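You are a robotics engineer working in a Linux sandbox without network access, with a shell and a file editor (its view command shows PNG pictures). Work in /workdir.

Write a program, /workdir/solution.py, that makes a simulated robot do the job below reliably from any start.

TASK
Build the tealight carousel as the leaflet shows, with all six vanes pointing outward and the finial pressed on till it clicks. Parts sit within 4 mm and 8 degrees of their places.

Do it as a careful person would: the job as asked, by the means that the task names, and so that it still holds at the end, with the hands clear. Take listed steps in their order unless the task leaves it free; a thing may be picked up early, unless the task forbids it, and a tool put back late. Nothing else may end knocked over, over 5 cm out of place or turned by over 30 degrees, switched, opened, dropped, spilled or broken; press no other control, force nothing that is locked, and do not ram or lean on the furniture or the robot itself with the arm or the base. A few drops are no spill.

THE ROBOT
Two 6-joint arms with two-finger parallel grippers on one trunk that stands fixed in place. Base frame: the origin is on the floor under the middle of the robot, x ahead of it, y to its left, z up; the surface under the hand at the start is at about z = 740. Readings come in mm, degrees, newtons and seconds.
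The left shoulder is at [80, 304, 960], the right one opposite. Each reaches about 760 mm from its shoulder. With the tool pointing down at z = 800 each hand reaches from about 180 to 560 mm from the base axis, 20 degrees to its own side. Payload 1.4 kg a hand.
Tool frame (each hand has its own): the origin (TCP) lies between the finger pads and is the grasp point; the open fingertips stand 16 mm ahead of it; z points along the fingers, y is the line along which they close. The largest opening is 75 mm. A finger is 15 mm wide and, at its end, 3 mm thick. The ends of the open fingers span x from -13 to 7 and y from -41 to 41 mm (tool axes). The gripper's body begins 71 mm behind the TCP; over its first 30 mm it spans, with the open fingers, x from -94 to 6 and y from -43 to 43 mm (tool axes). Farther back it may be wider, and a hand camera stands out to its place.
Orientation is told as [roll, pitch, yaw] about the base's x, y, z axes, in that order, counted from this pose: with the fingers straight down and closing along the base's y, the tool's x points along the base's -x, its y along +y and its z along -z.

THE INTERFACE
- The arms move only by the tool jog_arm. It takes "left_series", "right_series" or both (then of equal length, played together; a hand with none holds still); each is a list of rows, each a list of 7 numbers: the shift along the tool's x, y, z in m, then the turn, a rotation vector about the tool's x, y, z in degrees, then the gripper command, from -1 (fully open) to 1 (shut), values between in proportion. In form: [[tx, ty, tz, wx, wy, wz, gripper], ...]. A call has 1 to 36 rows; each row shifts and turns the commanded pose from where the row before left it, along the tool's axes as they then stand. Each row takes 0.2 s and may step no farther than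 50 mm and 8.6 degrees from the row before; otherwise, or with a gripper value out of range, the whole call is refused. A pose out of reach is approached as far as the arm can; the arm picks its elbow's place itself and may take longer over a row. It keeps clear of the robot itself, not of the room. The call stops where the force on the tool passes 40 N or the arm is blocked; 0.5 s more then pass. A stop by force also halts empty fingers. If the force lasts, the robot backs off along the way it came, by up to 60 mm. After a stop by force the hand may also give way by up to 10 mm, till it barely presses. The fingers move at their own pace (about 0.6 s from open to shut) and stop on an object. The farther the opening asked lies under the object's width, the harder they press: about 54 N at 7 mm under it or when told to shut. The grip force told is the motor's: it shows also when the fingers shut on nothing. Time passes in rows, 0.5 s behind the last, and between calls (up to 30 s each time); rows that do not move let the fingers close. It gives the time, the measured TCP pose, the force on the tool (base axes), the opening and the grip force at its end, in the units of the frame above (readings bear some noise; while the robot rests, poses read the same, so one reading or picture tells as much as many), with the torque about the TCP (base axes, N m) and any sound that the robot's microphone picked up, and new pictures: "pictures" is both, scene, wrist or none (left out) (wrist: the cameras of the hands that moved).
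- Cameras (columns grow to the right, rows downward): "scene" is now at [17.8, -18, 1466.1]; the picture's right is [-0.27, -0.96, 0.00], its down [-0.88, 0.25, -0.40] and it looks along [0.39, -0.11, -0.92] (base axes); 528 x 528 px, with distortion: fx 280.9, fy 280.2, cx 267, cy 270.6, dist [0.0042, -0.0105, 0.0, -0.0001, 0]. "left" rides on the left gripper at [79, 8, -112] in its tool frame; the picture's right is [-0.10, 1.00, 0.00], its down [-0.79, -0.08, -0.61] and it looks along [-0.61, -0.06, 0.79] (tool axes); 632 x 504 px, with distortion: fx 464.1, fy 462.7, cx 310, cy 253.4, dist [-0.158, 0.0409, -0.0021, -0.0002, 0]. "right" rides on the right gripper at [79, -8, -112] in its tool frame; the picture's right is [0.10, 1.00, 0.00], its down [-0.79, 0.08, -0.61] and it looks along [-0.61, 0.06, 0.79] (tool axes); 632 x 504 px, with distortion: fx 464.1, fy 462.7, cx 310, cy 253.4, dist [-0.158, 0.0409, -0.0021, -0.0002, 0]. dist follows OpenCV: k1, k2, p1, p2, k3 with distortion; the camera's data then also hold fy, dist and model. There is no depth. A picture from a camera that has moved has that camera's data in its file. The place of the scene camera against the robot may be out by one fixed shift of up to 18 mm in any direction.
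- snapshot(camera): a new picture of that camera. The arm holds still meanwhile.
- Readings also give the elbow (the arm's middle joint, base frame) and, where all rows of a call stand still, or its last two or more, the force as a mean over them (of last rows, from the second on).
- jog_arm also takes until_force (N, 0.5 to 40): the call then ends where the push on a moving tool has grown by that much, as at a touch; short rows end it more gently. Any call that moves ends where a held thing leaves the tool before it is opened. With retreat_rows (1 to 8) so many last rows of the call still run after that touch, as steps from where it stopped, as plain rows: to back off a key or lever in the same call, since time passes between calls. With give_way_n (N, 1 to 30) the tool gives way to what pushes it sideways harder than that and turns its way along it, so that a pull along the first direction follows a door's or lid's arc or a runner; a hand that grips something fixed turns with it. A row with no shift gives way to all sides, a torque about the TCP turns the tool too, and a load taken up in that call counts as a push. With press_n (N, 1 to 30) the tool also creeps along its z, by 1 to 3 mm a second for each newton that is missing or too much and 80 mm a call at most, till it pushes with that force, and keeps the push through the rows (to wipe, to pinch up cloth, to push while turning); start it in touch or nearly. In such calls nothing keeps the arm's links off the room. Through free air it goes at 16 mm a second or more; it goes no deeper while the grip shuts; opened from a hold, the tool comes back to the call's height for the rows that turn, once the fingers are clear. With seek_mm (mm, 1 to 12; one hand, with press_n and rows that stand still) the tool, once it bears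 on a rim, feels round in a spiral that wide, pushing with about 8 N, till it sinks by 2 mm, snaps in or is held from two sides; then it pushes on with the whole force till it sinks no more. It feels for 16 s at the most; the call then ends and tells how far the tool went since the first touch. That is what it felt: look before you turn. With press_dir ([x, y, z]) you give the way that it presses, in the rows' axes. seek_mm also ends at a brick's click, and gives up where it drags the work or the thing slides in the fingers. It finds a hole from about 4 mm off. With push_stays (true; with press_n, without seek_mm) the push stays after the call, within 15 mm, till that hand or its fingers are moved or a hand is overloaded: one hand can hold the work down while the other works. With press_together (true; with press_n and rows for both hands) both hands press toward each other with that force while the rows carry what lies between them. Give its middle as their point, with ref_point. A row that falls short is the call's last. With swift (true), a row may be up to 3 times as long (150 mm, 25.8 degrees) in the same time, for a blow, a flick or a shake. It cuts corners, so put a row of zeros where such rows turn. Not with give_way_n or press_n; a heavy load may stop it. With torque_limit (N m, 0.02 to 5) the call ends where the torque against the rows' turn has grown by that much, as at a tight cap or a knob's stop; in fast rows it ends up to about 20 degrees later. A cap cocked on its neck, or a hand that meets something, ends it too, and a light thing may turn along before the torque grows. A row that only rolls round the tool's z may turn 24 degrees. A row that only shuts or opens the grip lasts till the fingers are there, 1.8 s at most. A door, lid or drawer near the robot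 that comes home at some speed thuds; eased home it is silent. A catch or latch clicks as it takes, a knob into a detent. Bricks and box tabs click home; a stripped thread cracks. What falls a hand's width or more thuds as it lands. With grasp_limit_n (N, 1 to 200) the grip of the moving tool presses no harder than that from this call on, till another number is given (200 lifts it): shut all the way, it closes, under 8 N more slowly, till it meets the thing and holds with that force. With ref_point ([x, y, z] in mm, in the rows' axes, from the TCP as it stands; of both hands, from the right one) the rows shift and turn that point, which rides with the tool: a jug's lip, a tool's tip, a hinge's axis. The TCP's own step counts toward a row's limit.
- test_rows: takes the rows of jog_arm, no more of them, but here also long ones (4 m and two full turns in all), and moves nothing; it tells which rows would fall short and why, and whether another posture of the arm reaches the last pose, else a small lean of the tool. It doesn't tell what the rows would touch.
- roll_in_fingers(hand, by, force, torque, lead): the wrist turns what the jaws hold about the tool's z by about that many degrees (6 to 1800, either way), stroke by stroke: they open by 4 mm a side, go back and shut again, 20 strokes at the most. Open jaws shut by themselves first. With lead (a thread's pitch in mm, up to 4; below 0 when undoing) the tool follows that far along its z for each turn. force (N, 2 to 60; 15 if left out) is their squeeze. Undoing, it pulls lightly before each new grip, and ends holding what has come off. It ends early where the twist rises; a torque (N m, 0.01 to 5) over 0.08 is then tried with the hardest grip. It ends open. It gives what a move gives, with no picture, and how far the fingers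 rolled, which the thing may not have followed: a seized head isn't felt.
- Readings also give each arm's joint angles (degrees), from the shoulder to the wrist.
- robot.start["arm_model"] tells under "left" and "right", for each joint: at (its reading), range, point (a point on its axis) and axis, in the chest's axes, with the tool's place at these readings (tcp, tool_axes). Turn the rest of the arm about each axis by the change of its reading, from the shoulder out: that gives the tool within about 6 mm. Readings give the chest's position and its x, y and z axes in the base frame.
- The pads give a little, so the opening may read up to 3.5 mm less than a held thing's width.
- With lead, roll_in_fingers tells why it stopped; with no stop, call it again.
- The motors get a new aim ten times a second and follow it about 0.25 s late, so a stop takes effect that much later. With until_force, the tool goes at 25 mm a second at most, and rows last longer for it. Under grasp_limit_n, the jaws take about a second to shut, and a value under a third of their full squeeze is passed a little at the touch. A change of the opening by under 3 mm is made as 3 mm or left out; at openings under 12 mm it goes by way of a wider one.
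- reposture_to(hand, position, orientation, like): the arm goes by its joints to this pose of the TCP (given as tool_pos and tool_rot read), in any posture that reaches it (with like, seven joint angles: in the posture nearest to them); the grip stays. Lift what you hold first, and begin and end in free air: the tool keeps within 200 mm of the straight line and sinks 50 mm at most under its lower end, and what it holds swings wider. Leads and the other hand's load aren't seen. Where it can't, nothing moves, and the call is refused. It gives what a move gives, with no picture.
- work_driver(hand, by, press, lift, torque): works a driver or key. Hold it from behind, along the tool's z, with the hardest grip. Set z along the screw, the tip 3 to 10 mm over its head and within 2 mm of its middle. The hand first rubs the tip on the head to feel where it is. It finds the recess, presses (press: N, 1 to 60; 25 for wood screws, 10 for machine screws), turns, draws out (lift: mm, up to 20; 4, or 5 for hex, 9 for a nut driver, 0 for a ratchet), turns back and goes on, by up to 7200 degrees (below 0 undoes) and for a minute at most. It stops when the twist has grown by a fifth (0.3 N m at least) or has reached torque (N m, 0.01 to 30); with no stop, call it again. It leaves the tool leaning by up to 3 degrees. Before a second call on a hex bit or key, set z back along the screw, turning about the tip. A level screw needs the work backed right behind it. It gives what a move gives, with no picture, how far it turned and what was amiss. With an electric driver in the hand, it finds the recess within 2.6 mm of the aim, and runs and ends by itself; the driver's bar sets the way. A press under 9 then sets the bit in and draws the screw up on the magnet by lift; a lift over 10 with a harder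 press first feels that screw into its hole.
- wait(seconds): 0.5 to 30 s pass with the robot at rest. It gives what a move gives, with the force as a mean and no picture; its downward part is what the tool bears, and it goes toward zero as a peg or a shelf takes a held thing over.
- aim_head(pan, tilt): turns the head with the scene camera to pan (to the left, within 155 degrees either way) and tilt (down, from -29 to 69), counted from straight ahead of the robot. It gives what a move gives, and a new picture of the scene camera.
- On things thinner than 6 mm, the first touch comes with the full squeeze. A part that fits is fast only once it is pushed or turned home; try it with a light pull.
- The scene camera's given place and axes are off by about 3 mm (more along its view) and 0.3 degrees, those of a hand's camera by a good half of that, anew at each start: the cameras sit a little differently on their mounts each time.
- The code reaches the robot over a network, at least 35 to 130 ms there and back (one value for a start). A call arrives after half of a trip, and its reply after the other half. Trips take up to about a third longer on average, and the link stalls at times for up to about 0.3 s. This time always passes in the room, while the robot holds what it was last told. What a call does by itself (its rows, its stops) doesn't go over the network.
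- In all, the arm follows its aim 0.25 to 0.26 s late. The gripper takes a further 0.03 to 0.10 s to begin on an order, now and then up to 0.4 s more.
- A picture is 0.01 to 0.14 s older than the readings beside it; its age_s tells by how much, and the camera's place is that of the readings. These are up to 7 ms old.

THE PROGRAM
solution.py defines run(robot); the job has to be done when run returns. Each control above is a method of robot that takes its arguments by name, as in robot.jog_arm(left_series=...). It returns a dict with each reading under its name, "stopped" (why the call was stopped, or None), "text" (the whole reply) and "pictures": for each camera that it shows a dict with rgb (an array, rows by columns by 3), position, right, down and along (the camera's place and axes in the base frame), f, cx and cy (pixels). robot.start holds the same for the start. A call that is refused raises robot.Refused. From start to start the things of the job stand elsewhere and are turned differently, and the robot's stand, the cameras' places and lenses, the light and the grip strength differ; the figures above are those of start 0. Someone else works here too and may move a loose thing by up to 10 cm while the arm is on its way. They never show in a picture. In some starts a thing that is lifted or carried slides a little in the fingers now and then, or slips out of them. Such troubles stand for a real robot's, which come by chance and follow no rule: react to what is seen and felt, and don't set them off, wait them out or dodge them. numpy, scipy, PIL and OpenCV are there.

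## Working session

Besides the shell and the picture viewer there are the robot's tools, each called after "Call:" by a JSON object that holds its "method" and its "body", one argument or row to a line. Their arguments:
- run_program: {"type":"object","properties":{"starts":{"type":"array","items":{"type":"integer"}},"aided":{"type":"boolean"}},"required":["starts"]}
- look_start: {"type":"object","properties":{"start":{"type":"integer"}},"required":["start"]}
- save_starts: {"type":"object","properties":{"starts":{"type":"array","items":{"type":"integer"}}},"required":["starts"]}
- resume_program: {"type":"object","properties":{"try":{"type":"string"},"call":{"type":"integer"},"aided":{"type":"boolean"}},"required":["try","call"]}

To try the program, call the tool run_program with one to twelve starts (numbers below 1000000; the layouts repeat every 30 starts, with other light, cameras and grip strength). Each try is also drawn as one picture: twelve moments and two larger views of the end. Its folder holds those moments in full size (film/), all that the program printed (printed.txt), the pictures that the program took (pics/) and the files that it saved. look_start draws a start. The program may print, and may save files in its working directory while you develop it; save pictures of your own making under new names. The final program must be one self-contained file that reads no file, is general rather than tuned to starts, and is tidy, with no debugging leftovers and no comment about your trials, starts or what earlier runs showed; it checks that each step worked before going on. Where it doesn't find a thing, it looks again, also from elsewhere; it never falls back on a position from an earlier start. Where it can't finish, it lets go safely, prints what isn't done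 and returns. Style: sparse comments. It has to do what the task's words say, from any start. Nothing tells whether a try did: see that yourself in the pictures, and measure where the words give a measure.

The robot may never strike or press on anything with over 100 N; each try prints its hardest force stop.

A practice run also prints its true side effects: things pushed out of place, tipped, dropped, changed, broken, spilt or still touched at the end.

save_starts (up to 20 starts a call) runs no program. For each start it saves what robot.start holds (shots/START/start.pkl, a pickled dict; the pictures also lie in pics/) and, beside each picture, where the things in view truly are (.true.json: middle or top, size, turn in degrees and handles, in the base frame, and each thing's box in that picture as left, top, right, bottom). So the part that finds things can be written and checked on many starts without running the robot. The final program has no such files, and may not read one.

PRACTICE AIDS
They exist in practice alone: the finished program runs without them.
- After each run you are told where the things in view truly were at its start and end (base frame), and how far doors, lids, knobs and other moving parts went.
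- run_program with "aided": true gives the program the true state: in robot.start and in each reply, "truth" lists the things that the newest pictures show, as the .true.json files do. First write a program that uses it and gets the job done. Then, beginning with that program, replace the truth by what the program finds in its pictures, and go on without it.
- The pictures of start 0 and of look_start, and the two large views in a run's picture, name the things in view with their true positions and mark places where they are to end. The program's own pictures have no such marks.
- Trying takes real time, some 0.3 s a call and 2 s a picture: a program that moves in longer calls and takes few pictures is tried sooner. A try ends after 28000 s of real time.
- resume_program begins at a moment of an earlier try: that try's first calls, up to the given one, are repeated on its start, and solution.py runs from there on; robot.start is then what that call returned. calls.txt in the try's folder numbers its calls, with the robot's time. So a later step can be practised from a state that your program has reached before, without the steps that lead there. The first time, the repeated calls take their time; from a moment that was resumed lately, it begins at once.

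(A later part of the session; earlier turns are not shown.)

View /workdir/my/a.png

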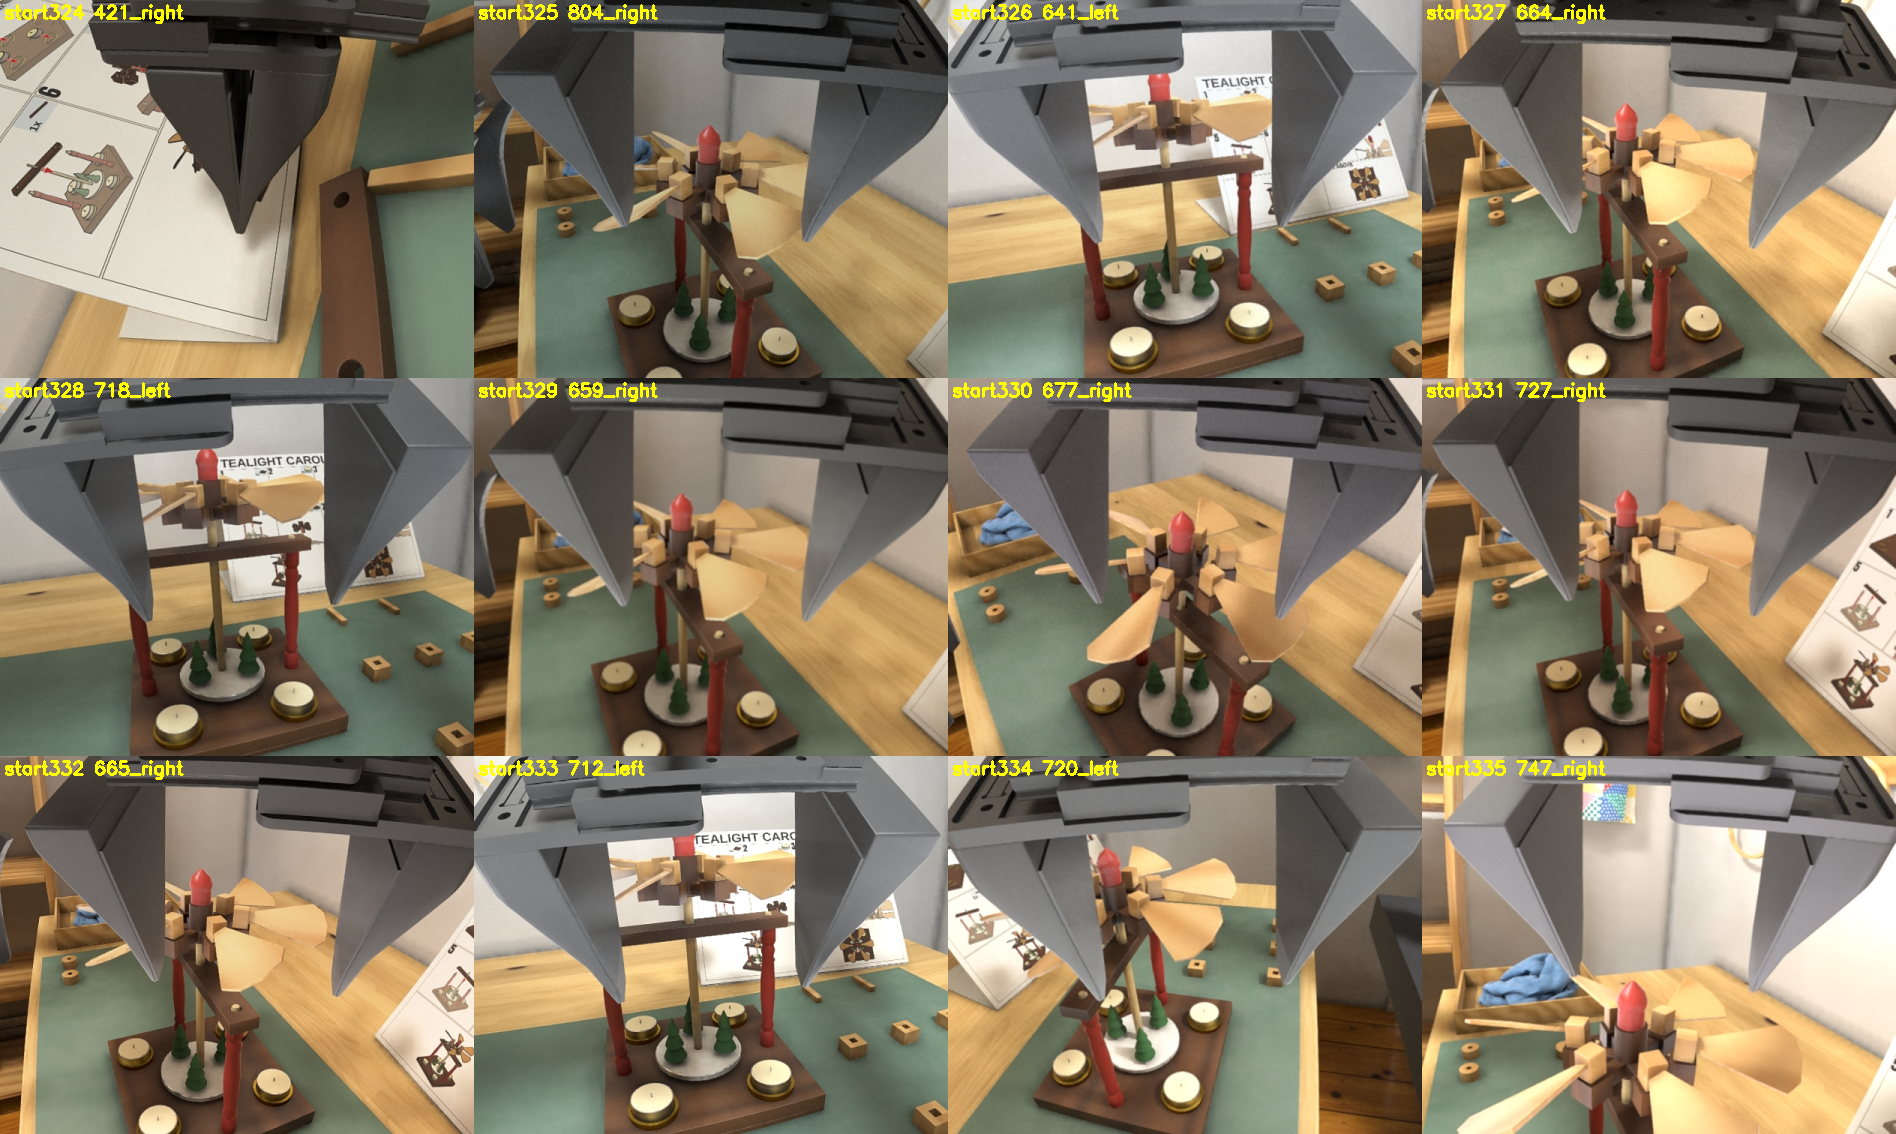

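```bash
cd /workdir && cat src/job.py
```

```text
HANDY = 25  # degrees left of the line from the right shoulder to the hub: there a vane is set in most easily


class Grip:
    """How a kind of part is held: which point of the fingers meets it at what height, and from which sides."""

    def __init__(self, depths, height, width, leans, best, force=200, lift=30, hover=(70, 0), spare=26,
                 turns=range(0, 360, 10), offsets=(0,), sways=(0,)):
        self.width, self.force, self.lift, self.hover, self.opening = width, force, lift, hover, min(width + spare, 60)
        self.poses, self.costs = [], []
        for turn, lean, offset, sway, depth in itertools.product(turns, leans, offsets, sways, np.ravel(depths)):
            if depth + 0.3 * abs(sway) < 18:  # else the higher finger would miss the part
                pinch = shift(0, offset, height(lean) if callable(height) else height) @ pose(ry(sway))
                self.poses.append(pinch @ pointing(turn, lean) @ shift(0.3 * (10 - depth), 0, -depth))
                self.costs.append(0.4 * abs(lean - best) + 0.5 * abs(sway) + 2.2 * (depth - np.min(depths)))
        self.poses, self.costs = np.array(self.poses), np.array(self.costs)

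    def before(self, grasp, share=1.0):
        return shift(z=share * self.hover[1]) @ grasp @ shift(z=-share * self.hover[0])


def below(top):
    """The lowest grip on a long part that leaves its top clear of the gripper's body."""
    return lambda lean: top + 8 - 64 / math.cos(math.radians(lean))


GRIPS = {
    TEALIGHT: Grip(12, 13.8, 38, range(0, 45, 5), 10, force=25),
    TURNTABLE: Grip(2, below(PIN_TOP), 8.8, range(10, 65, 5), 15, lift=40),
    POST: Grip(2, 126, 14, range(10, 50, 5), 15, lift=40),
    BEAM: Grip((4, 6, 8, 10), 6, 26, range(-20, 45, 10), 10, hover=(50, 15), spare=15, turns=(-90, 90),
               offsets=(-30, -20, 20, 30), sways=range(-25, 26, 5)),
    HUB: Grip(7, 30, 22, range(0, 45, 5), 15),
    VANE: Grip(10, 13, 13, range(0, 45, 5), 15, lift=40, hover=(15, 45), turns=(0,)),
    FINIAL: Grip(7, 15, 19, range(10, 50, 5), 15),
}
PICKUPS = {
    **GRIPS,
    TURNTABLE: Grip(2, 125, 8.8, range(60, 85, 5), 60, lift=40),
    POST: Grip((11, 13), 126, 14, range(55, 85, 5), 60, lift=40),
    BEAM: Grip(range(4, 15, 2), 6, 26, range(-20, 45, 10), 10, hover=(50, 15), spare=11, turns=(-90, 90),
               offsets=(-70, -50, -25, 25, 50, 70), sways=range(-25, 26, 5)),
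    FINIAL: Grip((9, 11), 15, 19, range(55, 85, 5), 60),
}


def grip_for(part):
    lying = part.fallen and (part.kind is BEAM or tilt(part.pose) > 15)
    return (PICKUPS if lying else GRIPS)[part.kind]


def astride(beam, offset, tip, sway, turn):
    """A hand pose that closes across a beam, with the fingertips so far beyond and above a point of its axis."""
    along = beam[:3, 1] * np.sign(beam[1, 1])
    across = pose(rz(math.degrees(math.atan2(-along[0], along[1]))), beam[:3, 3] + offset * along)
    return across @ pose(ry(-sway) @ rz(turn) @ DOWN, (tip[0], 0, tip[1])) @ shift(z=-16)


def groping(misses):
    """How far to aim beside a rim's middle after these misses: against their drift, and out along a spiral."""
    aside = np.zeros(3)
    for miss in misses:
        aside = np.clip(aside - 0.35 * np.clip(miss, -2, 2) * [1, 1, 0], -1.6, 1.6)
    return aside + rz(137 * len(misses)) @ [0.35 * math.sqrt(max(len(misses) - 1, 0)), 0, 0]


class Seat:
    """Where a part belongs on another, the heights at which it has to pass a rim, and how it may be turned."""

    def __init__(self, kind, parent, local, gates, turns=range(0, 360, 10), guides=None, swing=None, tilts=(0,)):
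        """Guides are the rods that make up the rim at each height; swing is the heading to leave the hub at."""
        self.kind, self.parent, self.local, self.gates = kind, parent, local, gates
        self.guides, self.swing = guides or {}, swing
        self.depth, self.middles = max(gates, default=0), {gate: np.array([0, 0, gate]) for gate in gates}
        self.turns = np.array([pose(ry(by) @ rz(turn)) for by in tilts for turn in turns])

    @property
    def pose(self):
        return self.local if self.parent is None else self.parent.pose @ self.local

    def offset(self, part):
        return (inv(self.pose) @ part.pose)[:3, 3]

    def middle(self, gate):
        """Where the rim at a height is just now."""
        tips = [apply(inv(self.pose) @ rod.pose, (0, 0, BEAM_HEIGHT + gate)) for rod in self.guides.get(gate, ())]
        return np.r_[np.mean(tips, axis=0)[:2] if tips else (0, 0), gate]

    def height(self, part, gate):
        """How high above its place a part is at a rim; of several rims, the highest counts."""
        T = inv(self.pose) @ part.pose
        return T[2, 3] + abs(T[2, 1]) * max((abs(rod.home[1]) for rod in self.guides.get(gate, ())), default=0)

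    def ahead(self, part):
        """The next rim that a part has to pass, or None."""
        return next((gate for gate in self.gates if self.height(part, gate) > gate - 1.6), None)

    def gauge(self, part):
        """Notes where the rims are that the part hangs clear of; those that it rests on, it drags along."""
        self.middles.update({gate: self.middle(gate) for gate in self.guides if self.offset(part)[2] > gate + 2})

    def rims(self):
        """Points that a camera should see while the part goes in."""
        centres = [(*self.offset(rod)[:2], gate) for gate, rods in self.guides.items() for rod in rods]
        centres = centres or [(0, 0, self.depth + self.kind.skin[:, 2].min())]
        return apply(self.pose, [rz(a) @ [14, 0, z] + at for at in centres for a in range(0, 360, 45) for z in (2, 12)])

    def swung(self, share=1.0):
        """The motion that turns the hub to its heading."""
        hub = self.parent.pose
        return hub @ spin(share * wrap(self.swing - heading(hub))) @ inv(hub)


class Job:
    def __init__(self, robot):
        self.robot = robot
        self.arms = [Arm(robot, side) for side in ("left", "right")]
        self.arms[0].partner, self.arms[1].partner = self.arms[::-1]
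        self.bench = Bench(self.arms)
        self.spots, self.shunned, self.unseen, self.doubted = [], [], [], None
        self.attempt, self.offers, self.random = 0, 0, np.random.default_rng(0)

    def note(self, *args):
        pass

    def travel(self, arm, goal):
        if np.abs(goal - arm.q).max() < 0.5:
            return
        path = Room(self.bench, arm).route(goal)
        if path is None:
            self.park(arm.partner)
            path = Room(self.bench, arm).route(goal)
        if path is None:
            raise Trouble(f"the {arm.side} arm finds no way")
        arm.follow(path)

    def visit(self, arm, goal):
        """Takes an empty hand to a posture from which it is to look."""
        self.travel(arm, goal)
        if arm.opening < WIDE_OPEN - 3:
            arm.fingers(WIDE_OPEN)

    def station(self, arm, inward, lean=10):
        """A posture high above the bench, swung so many degrees towards the other arm."""
        swing = inward if arm.side == "right" else -inward
        place = arm.chain.foot + rz(swing) @ [235, 0, 0]
        return arm.chain.ik(pointing(swing, lean, (place[0], place[1], self.bench.height + 290)))

    def park(self, arm):
        goal = self.station(arm, -25)
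        if np.abs(goal - arm.q).max() > 3:
            path = Room(self.bench, arm).route(goal)
            if path is None:
                raise Trouble(f"the {arm.side} arm finds no way back")
            arm.follow(path)

    def make_way(self, arm, poses):
        """Parks the other arm if it is near to these poses of the hand."""
        if Room(self.bench, arm).apart(*arm.balls(arm.joints_for(poses), WIDE_OPEN, arm.load())).min() < 35:
            self.park(arm.partner)

    def scan(self, arm, goal, doubtful=()):
        """Looks for missing parts from one posture, drops doubtful ones that aren't there, and returns those seen."""
        bench = self.bench
        self.visit(arm, goal)
        fit = bench.look([arm], focus=doubtful)
        if bench.parts and not bench.sighted(fit, arm):
            return []
        seen = [part for part in bench.parts if bench.found(fit, part)]
        for part in doubtful:
            if bench.missed(fit, part) and part.loose:
                bench.lose(part)
        bench.discover(arm, fit.views[0][0])
        return seen or bench.parts[:1]

    def stations(self):
        left, right = self.arms
        for lean, step in ((10, 0), (24, 12), (0, -12), (17, 6)):
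            for arm, angles in ((right, (25, 0, -25, -48)), (left, (45, 20, -5))):
                for angle in angles:
                    yield arm, self.station(arm, angle + step, lean)

    def survey(self):
        """Looks over the bench with both hands until every part has been seen from two places."""
        bench, sure = self.bench, set()
        for arm, goal in self.stations():
            seen = self.scan(arm, goal, [part for part in bench.parts if part not in sure])
            if seen:
                sure.update(seen)
                bench.regauge(arm)
            self.note('survey', arm.side, goal[0], [k.name for k in self.bench.missing()], [p.kind.name for p in bench.parts if p not in sure])
            if not bench.missing() and sure.issuperset(bench.parts):
                break
        if bench.missing():
            raise Trouble("not found: " + ", ".join(kind.name for kind in bench.missing()))
        bench.measure_area()

    def glance(self, arm, goal):
        try:
            self.scan(arm, goal)
        except Trouble:
            arm.resync(0)

    def search(self, near):
        """Looks for a lost part, first around the place where it was last known."""
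        bench = self.bench
        ring = np.array([rz(a) @ [70, 0, 0] + [near[0], near[1], bench.height + 30] for a in range(0, 360, 45)])
        free = sorted((arm for arm in self.arms if not arm.held), key=lambda arm: math.dist(arm.pose[:3, 3], near))
        eye = None
        for arm in free[:1] * 2 + free[::-1]:
            if not bench.missing():
                break
            self.park(arm.partner)
            goal = Room(bench, arm).viewpoint(ring, eye, (340, 420), 58)
            if goal is not None:
                self.glance(arm, goal)
                eye = arm.eye
        bench.dropped.update(bench.missing())
        for arm, goal in self.stations():
            if arm in free and bench.missing():
                self.glance(arm, goal)
        if bench.missing():
            raise Trouble("not found again: " + ", ".join(kind.name for kind in bench.missing()))

    def find_base(self):
        """Looks for the base from above, as someone may have shifted it."""
        bench = self.bench
        for arm, goal in self.stations():
            if not arm.held:
                self.park(arm.partner)
                self.visit(arm, goal)
                fit = bench.look([arm], [bench.base])
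                if bench.found(fit, bench.base) and fit.match(bench.base)[1] > 100:
                    return
                if bench.refind_base(arm, fit.views[0][0]):
                    return
        raise Trouble("not found again: base")

    def find_load(self, arm):
        """Looks again for a part that has moved in the fingers, and lays it down if it can't be made out there."""
        part = arm.held
        if self.bench.missed(self.bench.look([arm]), part):
            self.lay_down(arm)
            self.bench.lose(part)
            self.bench.dropped.add(part.kind)

    def review(self, parts):
        """Looks at the parts from other sides until each has been found, and returns those that haven't."""
        bench, eye = self.bench, None
        for arm in [arm for arm in self.arms if not arm.held] * 2:
            points = np.vstack([apply(part.pose, part.kind.sparse[::6]) for part in parts])
            goal = Room(bench, arm).viewpoint(points, arm.eye if eye is None else eye, (270, 340, 420))
            if goal is not None:
                self.visit(arm, goal)
                fit, eye = bench.look([arm], parts), arm.eye
                parts = [part for part in parts if not bench.found(fit, part)]
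            if not parts:
                break
        return parts

    def ease(self, arm, poses):
        """The cost of each series of hand poses for the arm's joints; infinite where one is out of reach."""
        q = arm.joints_for(poses)
        margin = np.minimum(arm.chain.margin(q), arm.camera_gap(q) + 2).reshape(poses.shape[:-2]).min(0)
        q = q.reshape(*poses.shape[:-2], 6)
        strain = np.maximum(20 - margin, 0) + 0.7 * np.maximum(58 - q[..., 2].min(0), 0)
        return np.where(margin > 4, strain + 0.12 * (np.abs(q[0, ..., 5]) + np.abs(q[0, ..., 4] - 90)), np.inf)

    def clear(self, room, poses, opening):
        q = room.arm.joints_for(poses[:3])
        return room.clearance(np.vstack([q, (q[0] + q[1:]) / 2]), opening).min()

    def placings(self, seat, grasps):
        """For each turn in the seat and each grasp: the hand's pose when seated, hovering, drawn back and swung."""
        seated = (seat.pose @ seat.turns)[:, None] @ grasps
        poses = [seated, shift(z=seat.depth + 24) @ seated, seated @ shift(z=-40)]
        return np.array(poses if seat.swing is None else poses + [seat.swung() @ T for T in poses[::2]])

    def choose_grasp(self, part, seat, at=None):
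        """The cost, arm and grasp that suit both the part's place and its seat best, or None."""
        grip, options = grip_for(part) if at is None else GRIPS[part.kind], []
        grasps = (part.pose if at is None else at) @ grip.poses
        picks = np.array([grasps, shift(z=grip.lift) @ grasps, grip.before(grasps)])
        shunned = sum(np.linalg.norm((grasps - T)[:, :3] * [40, 40, 40, 1], axis=(1, 2)) < 18 for T in self.shunned)
        for arm in self.arms:
            whim = 3 * max(self.attempt - 1, 0) * self.random.random(len(grasps))
            costs = self.ease(arm, picks) + grip.costs + 20 * shunned + whim
            usable = np.nonzero(np.isfinite(costs))[0]
            if len(usable):
                places = self.placings(seat, grip.poses[usable])
                totals = self.ease(arm, places) + costs[usable]
                room = Room(self.bench, arm, [part], alone=True)
                options += [(totals[t, k], room, usable[k], places[:, t, k])
                            for t, k in np.argwhere(np.isfinite(totals))]
        best, gaps, tried = None, {}, 0
        for cost, room, k, places in sorted(options, key=lambda option: option[0]):
            if tried > 250 or (best and best[0] < cost):
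                break
            if (room, k) not in gaps:
                gaps[room, k] = self.clear(room, picks[:, k], grip.opening)
            if gaps[room, k] > 0:
                tried += 1
                gap = min(gaps[room, k], self.clear(room, places, grip.width + 12))
                if gap > 0 and (best is None or cost + 2 * max(6 - gap, 0) < best[0]):
                    best = cost + 2 * max(6 - gap, 0), room.arm, grip.poses[k]
< truncated lines 306-533 >
...s that have been jolted."""
        seated = [part for part in self.bench.parts if part.seated]
        self.unseen = self.review(seated) if seated else []
        for part in seated:
            if part.kind in (TEALIGHT, VANE):
                self.reseat(part, heading(part.parent.pose) if part.kind is VANE else None)

    def insert(self, arm, seat, turn, eyes):
        """Taps the part lightly on each rim, correcting by sight, until it has slipped past; then lowers it home."""
        part, plunge, arm.snapped = arm.held, 3.5, False
        misses = {gate: [] for gate in seat.gates}

        def hand(offset):
            return self.hand_at(arm, seat, turn, offset)

        seat.gauge(part)
        while (gate := seat.ahead(part)) is not None:
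            height = seat.offset(part)[2]
            if len(misses[gate]) > 11:
                raise Trouble(f"the {part.kind.name} doesn't go in")
            room = min([23] + [passed - gate - 12 for passed in seat.gates if passed > gate])
            if gate < seat.depth and height > gate + room + 4:
                self.sink(arm, seat, turn, seat.middles[gate] + [0, 0, min(room, 19)])
                self.inspect(eyes, seat, True)
            poised, back = (hand(seat.middles[gate] + [0, 0, above]) for above in (6, room))
            arm.reach(poised, back, 1.3, part.local[:3, 3], 3)
            self.inspect(eyes, seat, height < gate + 3 or gate < seat.depth)
            seat.gauge(part)
            if (seat.ahead(part) or 0) > gate:  # it has caught on a rim that it had passed
                misses[gate].append(np.zeros(3))
                continue
            self.note('poised', gate, offset_of(part, seat), seat.middles[gate])
            aim = seat.middles[gate] + groping(misses[gate])
            arm.approach(hand(aim), hand(aim + [0, 0, 14]), part.local[:3, 3], True, plunge / 14)
            self.note('tap', seat.offset(part) - aim, arm.force)
            self.inspect(eyes, seat, True)
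            self.note('seen', gate, offset_of(part, seat), seat.middles[gate])
            miss = seat.offset(part) - seat.middle(gate)
            misses[gate].append(miss)
            plunge = min(plunge + 1.5, 7) if miss[2] > 0.7 else max(plunge - 0.5, 3.5)
        snaps = part.kind is FINIAL and seat.parent is not None
        edge = 13 * abs(turn[2, 0])  # a beam that is set down aslant rests on its edge
        for push in (1.5, 4, 7):
            self.sink(arm, seat, turn, (0, 0, edge), push)
            self.inspect(eyes, seat, True)
            self.note('sunk', offset_of(part, seat))
            if seat.offset(part)[2] - edge < (4.5 if snaps else 1.5):
                break
        else:
            last = min(seat.gates, default=8)
            if seat.height(part, last) - edge > 0.6 * last:
                raise Trouble(f"the {part.kind.name} doesn't go home")
        if snaps:
            if not arm.snapped and not arm.press(part.local[:3, 3], range(8, 45, 4)):
                raise Trouble("the finial doesn't click")
            self.bench.look(eyes, self.bench.frame_parts())

    def sink(self, arm, seat, turn, goal, push=0.0):
        """Lowers the part in steps as long as it follows, aiming at last so far below the goal."""
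        part = arm.held
        for _ in range(14):
            before = seat.offset(part)[2]
            arm.line(self.hand_at(arm, seat, turn, (*goal[:2], max(before - 8, goal[2]) - push)), pace=3, free=False)
            now = seat.offset(part)
            self.note('sink', now, arm.force)
            if now[2] < goal[2] + 1 or now[2] > before - 1:
                break

    def upright(self, swing):
        """The hub's pose at a heading when the frame doesn't lean."""
        base = self.bench.base.pose
        return base @ shift(z=HOLE_FLOOR + SHOULDER) @ spin(swing - heading(base))

    def square(self, swing):
        """The nearest heading of the hub at which its spokes lie as the leaflet shows them."""
        return swing + wrap(heading(self.bench.base.pose) + 30 - swing, 60)

    def drift(self):
        """How far the turntable has been dragged round from the way that the leaflet shows it."""
        return wrap(heading(self.bench.all(TURNTABLE)[0].pose) - self.bench.facing, 120)

    def trim(self, hub):
        """The heading to turn the hub to by the finial, which takes the turntable along."""
        now = heading(hub.pose)
        return now + np.clip(self.square(now - self.drift()) - now, -30, 30)

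    def stray(self, hub, swing):
        """How far the hub has to go sideways and to turn to stand upright at a heading."""
        return (self.upright(swing) - hub.pose)[:3, 3] * [1, 1, 0], wrap(swing - heading(hub.pose))

    def steer(self, arm, seat, eyes):
        """With a part held in the hub, turns the hub to its heading and stands the frame upright."""
        hub = seat.parent
        for _ in range(4):
            lean, by = self.stray(hub, seat.swing)
            self.note('STEER', lean, by, offset_of(arm.held, seat), truly(self.robot))
            if seat.kind is VANE:
                lean[2] = 1 - seat.offset(arm.held)[2]  # a vane that bears on the hub would tip it
            if np.linalg.norm(lean[:2]) < 2 and lean[2] > -1.3 and abs(by) < 2:
                return
            centre = hub.pose[:3, 3]
            tilting = (self.upright(seat.swing) @ inv(hub.pose @ spin(by)))[:3, :3]
            righting = pose(tilting, centre + lean) @ shift(*-centre)
            poses = [righting @ seat.swung(share) @ arm.pose for share in np.linspace(0, 1, int(abs(by) / 10) + 2)[1:]]
            arm.follow(arm.joints_for(np.array(poses)), pace=6, free=False)
            self.bench.repose(hub, hub.local @ spin(by))
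            if self.bench.missed(self.bench.look(eyes, self.bench.frame_parts()), hub):
                return

    def let_go(self, arm, seat, turn, eyes):
        part, bench = arm.held, self.bench
        if seat.swing is not None:
            with contextlib.suppress(Trouble):
                self.steer(arm, seat, eyes)
        arm.held = None
        part.attach(seat.parent, seat.local @ spin(heading(turn)))
        if part.seated and seat.parent.kind not in KINDS:
            part.attach(None, part.pose)
        arm.fingers(arm.opening + 14)
        arm.line(arm.pose @ shift(z=-40), pace=8)
        fit = bench.look(eyes, [part, *(bench.frame_parts() if part.wobbly else ())])
        self.note('END', offset_of(part, seat), fit.match(part), truly(self.robot))
        if not bench.found(fit, part) and self.review([part]):
            bench.lose(part)
            raise Trouble(f"the {part.kind.name} has left its seat")

    def take_again(self, parts, swing, push=False):
        """Grips the handiest of some seated parts anew, to push it home or to steer the hub with it."""
        options = []
        for part in parts:
            seat = Seat(part.kind, part.parent, shift(*part.home) @ spin(heading(part.local)), [], (0,), swing=swing)
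            choice = self.choose_grasp(part, seat)
            options += [(*choice, part, seat)] if choice else []
        self.note('AGAIN', [part.kind.name for part in parts], len(options), swing)
        if options:
            _, arm, grasp, part, seat = min(options, key=lambda option: option[0])
            poses = self.placings(seat, grasp[None])[:, 0, 0]
            self.make_way(arm, poses)
            self.travel(arm, arm.joints_for(GRIPS[part.kind].before(part.pose @ grasp)))
            eyes = self.watch(arm, seat.rims(), poses)
            self.grab(part, arm, grasp)
            if push:
                self.insert(arm, seat, np.eye(4), eyes)
            self.let_go(arm, seat, np.eye(4), eyes)

    def withdraw(self):
        """Gets both hands clear of the parts after a step has gone wrong."""
        for arm in self.arms:
            if arm.held and not arm.holds(arm.held):
                self.bench.lose(arm.held)
            if not arm.held and arm.grip > 0.9:
                arm.fingers(arm.opening + 16)
            for _ in range(5):
                if Room(self.bench, arm, alone=True).gaps(arm.q, load=arm.load())[0, 0] > 20:
                    break
                arm.line(shift(z=25) @ arm.pose if arm.held else shift(z=10) @ arm.pose @ shift(z=-25), pace=6)

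    def recover(self):
        self.withdraw()
        if self.doubted is self.bench.base:
            self.find_base()
        elif self.doubted in self.bench.parts and self.doubted.held:
            self.find_load(self.doubted.parent)
        elif self.doubted in self.bench.parts and self.review([self.doubted]) and self.doubted.loose:
            self.bench.lose(self.doubted)
        self.doubted = None
        if self.bench.missing():
            self.search(self.bench.lost_at)
            if any(part.fallen for part in self.bench.parts) and not any(arm.held for arm in self.arms):
                self.look_over()

    def persist(self, step, *args):
        """Does a step, starting it afresh whenever it goes wrong."""
        for self.attempt in range(12):
            try:
                if self.attempt:
                    self.recover()
                return step(*args)
            except (Trouble, self.robot.Refused) as trouble:
                self.note('TROUBLE', trouble)
                last = trouble
        raise last

    def fit(self, seat):
        return self.place(self.fetch(seat), seat)

    def fit_vane(self, hub, handy):
        """Sets a vane in the free socket that lies nearest to the handy bearing, and swings the next socket there."""
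        vanes = [vane for vane in self.bench.all(VANE) if vane.seated]
        free = [turn for turn in range(0, 360, 60) if all(abs(wrap(heading(vane.local) - turn)) > 30 for vane in vanes)]
        if not free:
            return
        turn = min(free, key=lambda turn: abs(wrap(heading(hub.pose) + turn + 10 - handy)))
        off = wrap(heading(hub.pose) + turn - handy)
        if vanes and abs(off) > (10 if self.attempt > 1 else 30) and not any(arm.held for arm in self.arms):
            return self.take_again(vanes, heading(hub.pose) - np.clip(off, -45, 45))
        swing = handy - turn - 60 if len(free) > 1 else self.square(handy - turn - 22 - self.drift()) + self.drift()
        self.fit(Seat(VANE, hub, spin(turn) @ shift(SOCKET_RADIUS, 0, SOCKET_TOP), [15.6], (0,), swing=swing))

    def verify(self, hub, finial):
        """Looks the carousel over with the hands clear, and rights it by the finial if it leans."""
        for again in (True, True, False):
            for arm in self.arms:
                self.park(arm)
            self.look_over()
            swing = self.trim(hub)
            lean, by = self.stray(hub, swing)
            self.note('VERIFY', lean, by, self.drift(), [p.kind.name for p in self.unseen], [p.kind.name for p in self.bench.parts if p.seated and p.askew], truly(self.robot))
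            if not again or (np.linalg.norm(lean) < 3 and abs(by) < 5):
                break
            self.take_again([finial], swing)

    def put_back(self, arm):
        """Sets a held part down in a free holder or on a place that it came from."""
        halts = self.halts(Seat(arm.held.kind, None, np.eye(4), [], range(0, 360, arm.held.kind.period or 10)))
        halts = [halt for halt in halts if self.choose_turn(arm, halt)]
        if halts:
            self.place(arm, halts[0])

    def lay_down(self, arm):
        """Lowers a held part to a bare piece of the bench and lets go of it."""
        bench, room = self.bench, Room(self.bench, arm, alone=True)
        low, high = bench.extent
        spots = apply(bench.axes, self.random.uniform(low, high, (300, 3)))
        poses = np.tile(arm.pose, (len(spots), 1, 1))
        poses[:, :3, 3] = spots
        poses[:, 2, 3] = bench.height + 1 + arm.pose[2, 3] - apply(arm.pose, arm.load())[:, 2].min()
        q = arm.joints_for(poses)
        best = poses[np.argmax(np.minimum(room.gaps(q, load=arm.load())[:, 0], 4 * arm.chain.margin(q)))]
        self.travel(arm, arm.joints_for(shift(z=60) @ best))
        arm.line(best, pace=5, free=False)
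        part, arm.held = arm.held, None
        part.attach(None, part.pose)
        arm.fingers(arm.opening + 14)
        arm.line(shift(z=60) @ arm.pose, pace=8)

    def finish(self):
        """Lets go of whatever is still held, and clears the hands."""
        for arm in self.arms:
            for step in (self.put_back, self.lay_down, self.park, self.park):
                with contextlib.suppress(Trouble, self.robot.Refused):
                    self.withdraw()
                    if arm.held or step == self.park:
                        step(arm)

    def undone(self):
        """What is left to do."""
        notes = []
        for kind in KINDS[1:]:
            good = [part for part in self.bench.all(kind) if part.seated and not part.askew and part not in self.unseen]
            if len(good) < kind.count:
                notes.append(f"{kind.name}: {len(good)} of {kind.count} in place")
        return notes

    def build(self):
        """Follows the leaflet."""
        if not self.bench.parts:  # dev
            self.survey()
        bench, base = self.bench, self.bench.base

        def put(kind, parent, local, *args, **options):
            self.note('STEP', kind.name)
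            for part in bench.all(kind):  # dev
                if part.seated and np.allclose(part.home, local[:3, 3], atol=1):  # dev
                    return part  # dev
            return self.persist(self.fit, Seat(kind, parent, local, *args, **options))

        for x, y in sorted(RINGS, key=lambda at: -apply(base.pose, (*at, 0))[0]):
            put(TEALIGHT, base, shift(x, y, SLAB), [6.2])
        turns = bench.facing - heading(base.pose) + np.arange(0, 360, 120)
        turntable = put(TURNTABLE, base, shift(z=HOLE_FLOOR), [14], turns)
        sides = sorted((-POST_SPAN, POST_SPAN), key=lambda y: apply(base.pose, (0, y, 0))[1])
        posts = [put(POST, base, shift(0, y, HOLE_FLOOR), [14]) for y in sides]
        guides = {PIN_TOP - BEAM_HEIGHT: [turntable], SHOULDER - BEAM_HEIGHT: [turntable], TENON: posts}
        put(BEAM, base, shift(z=HOLE_FLOOR + BEAM_HEIGHT), list(guides), (0, 180), guides)
        x, y, _ = base.pose[:3, 3] - self.arms[1].chain.foot
        handy = math.degrees(math.atan2(y, x)) + HANDY
        turns = handy - heading(turntable.pose) + np.arange(0, 360, 60)
        hub = put(HUB, turntable, shift(z=SHOULDER), [PIN_TOP - SHOULDER], turns)
        self.note('STEP', 'vanes')
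        for _ in range(14):
            self.persist(self.fit_vane, hub, handy)
        if not all(vane.seated for vane in bench.all(VANE)):
            raise Trouble("the free sockets can't be brought within reach")
        finial = put(FINIAL, hub, shift(z=HUB_HEIGHT), [PIN_TOP - SHOULDER - HUB_HEIGHT], swing=self.trim(hub))
        self.note('STEP', 'last look')
        self.persist(self.verify, hub, finial)
```

```bash
cd /workdir && sed -n 305,535p src/job.py
```

```text
                    best = cost + 2 * max(6 - gap, 0), room.arm, grip.poses[k]
        return best

    def choose_turn(self, arm, seat):
        """The cost, turn in the seat and hand poses that suit the held part best, or None."""
        places = self.placings(seat, inv(arm.held.local)[None])[:, :, 0]
        costs, room = np.minimum(self.ease(arm, places), 100), Room(self.bench, arm, alone=True)
        margins = arm.chain.margin(arm.joints_for(places).reshape(len(places), -1, 6)).min(0)
        options = []
        for k in np.nonzero(margins > -2)[0]:
            gap = self.clear(room, places[:, k], arm.opening + 12)
            if gap > -6:
                cost = costs[k] + 3 * max(8 - gap, 0) + 5 * max(4 - margins[k], 0) + tilt(seat.turns[k])
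                options.append((cost, seat.turns[k], places[:, k]))
        return min(options, key=lambda option: option[0], default=None)

    def halts(self, seat):
        """Free places on the bench where a part for the seat can be set down and gripped anew."""
        kind, bench, turns = seat.kind, self.bench, [heading(turn) for turn in seat.turns]
        if kind.holder:
            taken = [part.pose[:2, 3] for part in bench.all(kind) if part.loose]
            free = [holder for holder in bench.all(kind.holder)
                    if all(math.dist(holder.pose[:2, 3], at) > 10 for at in taken)]
            gates, tilts = {VANE: ([15.6], [0]), BEAM: ([], range(-32, 33, 8))}.get(kind, ([14], [0]))
            return [Seat(kind, holder, np.eye(4), gates, turns, tilts=tilts) for holder in free]
        level = [spot for spot in self.spots if abs(spot[2, 3] - bench.height - kind.standing[2, 3]) < 4]
        return [Seat(kind, None, spot, [], turns) for spot in level if bench.vacant(kind, spot, 0)]

    def detour(self, part, seat):
        """Sets a part down where it can be gripped in a way that suits the seat; tells if there is such a place."""
        options = []
        for halt in self.halts(seat):
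            first = self.choose_turn(part.parent, halt) if part.held else self.choose_grasp(part, halt)
            second = first and self.choose_grasp(part, seat, halt.pose)
            if second:
                options.append((first[0] + second[0], first, halt))
        if options:
            _, first, halt = min(options, key=lambda option: option[0])
            self.place(part.parent if part.held else self.lift(self.grab(part, *first[1:])), halt)
        return bool(options)

    def fetch(self, seat):
        """Has a part ready in a hand for the seat, and returns that arm."""
        for arm in self.arms:
            if arm.held and not ((self.offers > 2 or not self.choose_turn(arm, seat)) and self.detour(arm.held, seat)):
                return arm
        for _ in range(2):
            loose = [part for part in self.bench.all(seat.kind) if part.loose]
            choices = [(*choice, part) for part in loose for choice in [self.choose_grasp(part, seat)] if choice]
            if choices:
                _, arm, grasp, part = min(choices, key=lambda choice: choice[0])
                return self.lift(self.grab(part, arm, grasp))
            if not any(self.detour(part, seat) for part in loose):
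                break
        if seat.kind is BEAM and loose and self.bench.all(BEAM.holder):
            (self.rake if tilt(loose[0].pose) < 20 else self.tip_over)(loose[0])
        else:
            self.doubted = [*loose, seat.parent][self.attempt % (len(loose) + 1)]
        raise Trouble(f"the {seat.kind.name} can't be reached")

    def strokes(self, beam):
        """Pushes that help with a fallen beam: their worth, and where they begin and end, along it and beyond it."""
        back = inv(beam.pose @ spin(180 * (beam.pose[1, 1] < 0)))
        x, y, z = np.vstack([apply(back @ T, shape.skin) for T, shape in self.bench.solids([beam])]).T
        for side in (-1, 1):
            ahead = (x < 0) & (np.abs(side * y - 62) < 37) & (np.abs(z - 7) < 5)
            free = -13 - x[ahead].max(initial=-110)
            for along, length in itertools.product((60 * side, 80 * side), (22, 32, 42)):
                yield min(length, 3 * free - 50) + 0.15 * free, (along, 20), (along, 20 - length)
            if free < 30:
                overlap = 96 - (side * y)[ahead & (x > -50)].min()
                yield 25 - 0.5 * overlap, (112 * side, -2), ((86 - min(overlap, 40)) * side, -2)

    def rake(self, beam):
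        """Draws one end of a fallen beam nearer with the shut fingers, or first slides it past what blocks that end."""
        options = []
        for (worth, *ends), sway, turn in itertools.product(self.strokes(beam), range(0, 50, 5), (-90, 90)):
            start, end = (astride(beam.pose, along, (x + 0.17 * sway, 5), sway, turn) for along, x in ends)
            options.append((0.4 * sway - worth, [start, shift(z=45) @ start, shift(z=2) @ end, shift(z=45) @ end]))
        arm, (_, _, end, away) = self.reach_for(beam, options, 0)
        arm.line(end, pace=4, free=False)
        arm.line(away, pace=8)
        self.bench.lose(beam)

    def tip_over(self, beam):
        """Pinches a beam that has fallen on edge, and sets it on its risers so far aslant that it tips flat."""
        options, risers = [], self.bench.all(BEAM.holder)[0].pose
        ways = itertools.product((-70, -25, 0, 25, 70), range(10, 50, 5), (-90, 90), (0, 3, 6))
        for offset, sway, turn, depth in ways:
            start = astride(beam.pose @ shift(z=6), offset, (0, 0), sway, turn) @ shift(z=depth)
            end = astride(risers, offset, (0, 17), 38, turn) @ shift(z=depth)
            poses = [start, shift(z=20) @ start @ shift(z=-25), shift(z=45) @ start, shift(z=35) @ end, end]
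            options.append((0.2 * abs(offset) + 0.3 * abs(sway - 25) - 3 * depth, poses))
        arm, (_, _, up, over, end) = self.reach_for(beam, options, 38)
        arm.fingers(0)
        for goal in (up, over, end):
            arm.line(goal, pace=6)
        arm.fingers(38)
        arm.line(shift(z=20) @ end @ shift(z=-35), pace=8)
        self.bench.lose(beam)

    def reach_for(self, part, options, opening):
        """Picks the best of some costed series of hand poses, and goes by way of its second pose to its first."""
        arm = min(self.arms, key=lambda arm: np.linalg.norm(arm.chain.foot - part.pose[:3, 3]))
        room, series = Room(self.bench, arm, [part], alone=True), np.array([poses for _, poses in options])
        costs = [cost + 2 * self.attempt * self.random.random() for cost, _ in options]
        costs = self.ease(arm, series.swapaxes(0, 1)) + costs
        self.note('RAKE', np.isfinite(costs).sum(), tilt(part.pose))
        for poses in series[np.argsort(costs)[:np.isfinite(costs).sum()]]:
            if room.clearance(arm.joints_for(poses), opening).min() > 0:
                self.make_way(arm, poses)
                arm.fingers(opening)
                self.travel(arm, arm.joints_for(poses[1]))
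                before = part.pose[:3, 3]
                self.check(arm, part)
                start, back = shift(*part.pose[:3, 3] - before) @ poses[:2]
                arm.reach(start, back, 2)
                return arm, poses
        raise Trouble(f"the {part.kind.name} is out of reach")

    def expect(self, fit, part, least=0.4):
        if self.bench.missed(fit, part, least):
            self.doubted = part
            raise Trouble(f"the {part.kind.name} is not where it was")

    def check(self, arm, part):
        """Looks at a part that is about to be gripped."""
        fit = self.bench.look([arm], focus=[part])
        self.expect(fit, self.bench.base, 0.2)
        self.bench.refind(fit)
        if part.loose and part in self.bench.parts and self.bench.missed(fit, part):
            self.bench.part_from_holder(part)
            self.bench.lose(part)
        if part not in self.bench.parts or self.bench.missed(fit, part):
            raise Trouble(f"the {part.kind.name} is not where it was")
        if self.bench.astray(fit, 0.55):
            raise Trouble(f"the {arm.side} hand has lost its bearings")

    def grab(self, part, arm, grasp):
        grip = grip_for(part)
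        self.note('GRASP', part.kind.name, arm.side, tilt(grasp @ pose(DOWN)), heading(part.pose @ grasp @ pose(DOWN)))
        planned = part.pose @ grasp
        self.shunned.append(planned)
        self.doubted = part
        arm.fingers(grip.opening)
        self.make_way(arm, np.array([planned, shift(z=grip.lift) @ planned, grip.before(planned)]))
        self.travel(arm, arm.joints_for(grip.before(planned)))
        self.doubted = None
        self.check(arm, part)
        arm.line(grip.before(part.pose @ grasp, 0.4))
        self.check(arm, part)
        for _ in range(4):
            free = arm.reach(part.pose @ grasp, grip.before(part.pose @ grasp, 0.35), 1.6)
            self.check(arm, part)
            miss = (arm.pose - part.pose @ grasp)[:3, 3]
            there = np.linalg.norm(miss) < 3 and miss[2] > -2
            if there or not free:
                break
        if not there:
            raise Trouble(f"the hand doesn't get to the {part.kind.name}")
        local, place = inv(arm.pose) @ part.pose, shift(*part.pose[:3, 3]) @ spin(heading(part.pose))
        arm.fingers(0, grasp_limit_n=grip.force)
        self.note('opening', arm.opening, miss)
        if not arm.holds(part) or arm.opening > grip.width + 5:
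            raise Trouble(f"the fingers missed the {part.kind.name}")
        self.shunned, self.offers = [], 0
        if part.loose and not part.kind.holder:
            self.spots.append(place)
        self.bench.part_from_holder(part)
        local[1, 3] -= apply(local, grasp[:3, 3])[1]
        arm.held = part
        part.attach(arm, local)
        return arm

    def lift(self, arm):
        arm.line(shift(z=GRIPS[arm.held.kind].lift) @ arm.pose, pace=6)
        self.bench.look([arm])
        return arm

    def watch(self, arm, points, poses):
        """Brings the other hand's camera to where it sees the points from the side, clear of these hand poses."""
        other = arm.partner
        goal = Room(self.bench, other, ahead=arm.joints_for(poses)).viewpoint(points, arm.eye)
        if goal is None:
            return [arm]
        if np.abs(goal - other.q).max() > 3:
            self.visit(other, goal)
        return [arm, other]

    def hand_at(self, arm, seat, turn, offset):
        return seat.pose @ shift(*offset) @ turn @ inv(arm.held.local)

    def inspect(self, eyes, seat, touched=False):
        fit = self.bench.look(eyes, self.bench.frame_parts() if touched else (), [seat.parent] if seat.parent else [])
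        self.expect(fit, self.bench.base, 0.2)
        self.expect(fit, eyes[0].held, 0.25)
        if seat.parent:
            self.expect(fit, seat.parent)

    def place(self, arm, seat):
        part, choice = arm.held, self.choose_turn(arm, seat)
        self.offers += 1
        if not choice:
            raise Trouble(f"the {part.kind.name}'s seat is out of reach")
        _, turn, poses = choice
        self.make_way(arm, poses)
        self.travel(arm, arm.joints_for(shift(z=4) @ poses[1]))
        foot = part.kind.sparse[np.linalg.norm(part.kind.sparse, axis=1) < 25]
        eyes = self.watch(arm, np.vstack([seat.rims(), apply(part.pose, foot)]), poses)
        self.inspect(eyes, seat)
        self.note('hover', offset_of(part, seat), len(eyes))
        try:
            self.insert(arm, seat, turn, eyes)
        except Trouble:
            if not arm.snapped:
                raise
        self.let_go(arm, seat, turn, eyes)
        if part.seated and part.kind is not FINIAL:
            self.reseat(part, seat.swing)
        return part

    def reseat(self, part, swing):
        """Looks again at a part that seems to sit high or aslant, and pushes it home if it does."""
        for _ in range(2):
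            if part.askew and not self.review([part]) and part.askew:
                self.take_again([part], swing, push=True)

    def look_over(self):
        """Looks at all that has been built, and reseats the small parts that have been jolted."""
        seated = [part for part in self.bench.parts if part.seated]
        self.unseen = self.review(seated) if seated else []
```

```bash
cd /workdir && grep -n -E "TROUBLE|STEP|DROP|drop|HALT|halt|RAKE|rake|grasp|opening|RECOV" runs/056_start13/out.txt | cut -c1-200 | head -60; echo; grep -n -E "TROUBLE|STEP|DROP|drop|HALT|halt|RAKE|rake|grasp|opening|RECOV" runs/056_start22/out.txt | cut -c1-200 | head -60; cat my/drops2.py; ls runs/056_start13/pics | sed -n 100,150p | tr '\n' ' '
```

```text
43:    opening 27.4 [-0.49  0.21  0.73] 
45:DROP beam [ 638.09 -306.31  818.92] 17.15
48: RAKE 183 91.32 
52: TROUBLE the beam can't be reached [43 t=141]
61:    opening 27.4 [ 0.92 -1.21  0.68] 
63:DROP beam [ 624.43 -311.64  818.96] 29.28
66: RAKE 123 2.18 
70: TROUBLE the beam can't be reached [72 t=239]
96: TROUBLE the hand doesn't get to the beam [101 t=340]
97: RAKE 136 0.18 
102: TROUBLE the beam can't be reached [114 t=389]
113:    opening 25.7 [ 1.87 -0.13  2.2 ] 
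128: TROUBLE the beam doesn't go home [141 t=467]
141: TROUBLE the beam doesn't go home [151 t=484]
154: TROUBLE the beam doesn't go home [161 t=500]
172: TROUBLE the beam doesn't go home [176 t=525]
189: TROUBLE the beam doesn't go home [190 t=548]
202: TROUBLE the beam doesn't go home [200 t=564]
221: TROUBLE the beam doesn't go home [216 t=592]
237: TROUBLE the beam doesn't go home [229 t=613]
254: TROUBLE the beam doesn't go home [242 t=633]

38:    opening 27.3 [-0.16 -1.14  1.16] 
40:DROP beam [ 637.3  -285.1   827.86] 16.93
43: RAKE 159 3.95 
47: TROUBLE the beam can't be reached [37 t=124]
50: RAKE 198 91.97 
56: TROUBLE the beam can't be reached [55 t=195]
67:    opening 27.3 [ 0.02 -0.06  0.59] 
69:DROP beam [ 643.29 -259.3   805.89] 24.61
72: RAKE 174 92.05 
78: TROUBLE the beam can't be reached [92 t=327]
89:    opening 27.3 [ 0.77  1.61 -0.07] 
91:DROP beam [ 646.85 -284.83  844.43] 24.09
99:    opening 25.4 [0.57 1.05 0.43] 
116:    opening 27.3 [-0.86 -0.71  0.81] 
118:DROP beam [ 644.1  -305.12  816.96] 5.28
127:    opening 27.3 [ 0.94 -1.03 -0.53] 
def nominal(job, kind):
    bench = job.bench; base = bench.all(BASE)[0]
    if kind is BEAM: return Seat(BEAM, base, shift(z=HOLE_FLOOR + BEAM_HEIGHT), [84], (0, 180))
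    if kind is HUB: return Seat(HUB, base, shift(z=HOLE_FLOOR + SHOULDER), [45], np.arange(0, 360, 60))
    if kind is TURNTABLE: return Seat(kind, base, shift(z=HOLE_FLOOR), [14], heading(bench.axes) - heading(base.pose) + np.arange(0, 360, 120))
    if kind is POST: return Seat(kind, base, shift(0, 80, HOLE_FLOOR), [14])
    if kind is TEALIGHT: return Seat(kind, base, shift(66, 56, SLAB), [6.2])
    if kind is FINIAL: return Seat(kind, base, shift(z=HOLE_FLOOR + SHOULDER + 36), [10])
    if kind is VANE: return Seat(kind, base, shift(z=HOLE_FLOOR + SHOULDER) @ spin(25 - heading(base.pose)) @ shift(36, 0, 16), [15.6], (0,))
def truth_of(job, name):
    t = (job.robot.truth or {}).get(name); return t and (t['centre'], t['yaw'], t['size'])
NAMES = {BEAM: 'top beam', TURNTABLE: 'tree turntable', HUB: 'spoked hub', POST: 'turned post', FINIAL: 'finial', TEALIGHT: 'tealight'}
def ready(job, kind):
    seat = nominal(job, kind); arm = job.fetch(seat)
    choice = job.choose_turn(arm, seat)
    if not choice: raise Trouble('seat out of reach')
    return arm
def drop_run(robot):
    t0 = time.time(); s = int(os.getcwd().split('start')[-1].split('_')[0]); rnd = np.random.default_rng(s + SEED)
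    job = STATE['job'] = Job(Counted(robot)); job.survey(); bench = job.bench; base = bench.all(BASE)[0].pose[:3, 3]
    for kind, count in PLAN(s):
        try:
            arm = job.persist(ready, job, kind); home = arm.held.pose[:3, 3].copy(); home[2] = bench.height
            for k in range(count):
                part = arm.held
                for _ in range(300):
                    if kind is BEAM:
                        T = shift(*home + rnd.uniform([-10, 115, 55], [15, 170, 100])) @ spin(rnd.uniform(-15, 20)) @ pose(ry(-rnd.uniform(0, 30))) @ spin(180 * (abs(heading(part.pose)) > 90))
                    else:
                        T = shift(*home + unit((base - home) * [1, 1, 0]) * rnd.uniform(20, 55) + [0, 0, rnd.uniform(40, 70)]) @ pose(rot(rnd.normal(0, 0.06, 3))) @ spin(heading(part.pose))
                    q = arm.joints_for(T @ inv(part.local))
                    if arm.chain.margin(q) > 3 and Room(bench, arm).clearance(q, arm.opening + 25, arm.load())[0] > 3: break
                job.travel(arm, q); log('DROP', kind.name, T[:3, 3], tilt(T))
                bench.lose(part); arm.fingers(arm.opening + 25); job.robot.wait(seconds=2)
                job.recover(); part = [p for p in bench.all(kind) if p.fallen][0]
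                print('landed', kind.name, job.robot.n, apply(part.pose, kind.skin.mean(0)) - [0, 0, bench.height - 749], round(tilt(part.pose)), (truth_of(job, NAMES[kind]) or ())[:2])
                arm = job.persist(ready, job, kind); print('  ready', job.robot.n)
            job.put_back(arm)
        except Trouble as t:
            print('FAILED', kind.name, job.robot.n, t); log('FAILED', kind.name, t); job.finish()
            for k in bench.missing(): bench.parts.append(Part(k, shift(2000, 0, 0)))
    print(job.robot.n, f't {job.robot.t:.0f} real {time.time() - t0:.0f} cpu {time.process_time():.0f}')
def full_run(robot):
    t0 = time.time(); s = int(os.getcwd().split('start')[-1].split('_')[0])
    if s in RESUME: job = STATE['job'] = resumed(robot, *RESUME[s])
    else: job = STATE['job'] = Job(Counted(robot))
    try: job.build()
    except KeyboardInterrupt: pass
    except Trouble as t:
        print('FAILED', STATE.get('step'), t); log('FAILED', STATE.get('step'), t)
    job.finish()
    print('undone', job.undone(), job.robot.n, f't {job.robot.t:.0f} real {time.time() - t0:.0f} cpu {time.process_time():.0f}')

SEED = 2
def PLAN(s): return [(BEAM, 4)]
def run(robot):
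    s = int(os.getcwd().split('start')[-1].split('_')[0])
    (full_run if s > 300 else drop_run)(robot)
209_right.png 212_right.json 212_right.png 215_right.json 215_right.png 218_right.json 218_right.png 221_right.json 221_right.png 227_right.json 227_right.png 230_right.json 230_right.png 232_right.json 232_right.png 234_right.json 234_right.png 237_right.json 237_right.png 240_right.json 240_right.png 243_right.json 243_right.png 245_right.json 245_right.png 254_right.json 254_right.png 257_right.json 257_right.png 260_right.json 260_right.png 263_right.json 263_right.png 268_right.json 268_right.png 270_right.json 270_right.png 274_right.json 274_right.png 277_right.json 277_right.png 281_right.json 281_right.png 284_right.json 284_right.png 288_right.json 288_right.png 293_right.json 293_right.png 295_right.json 295_right.png 
```

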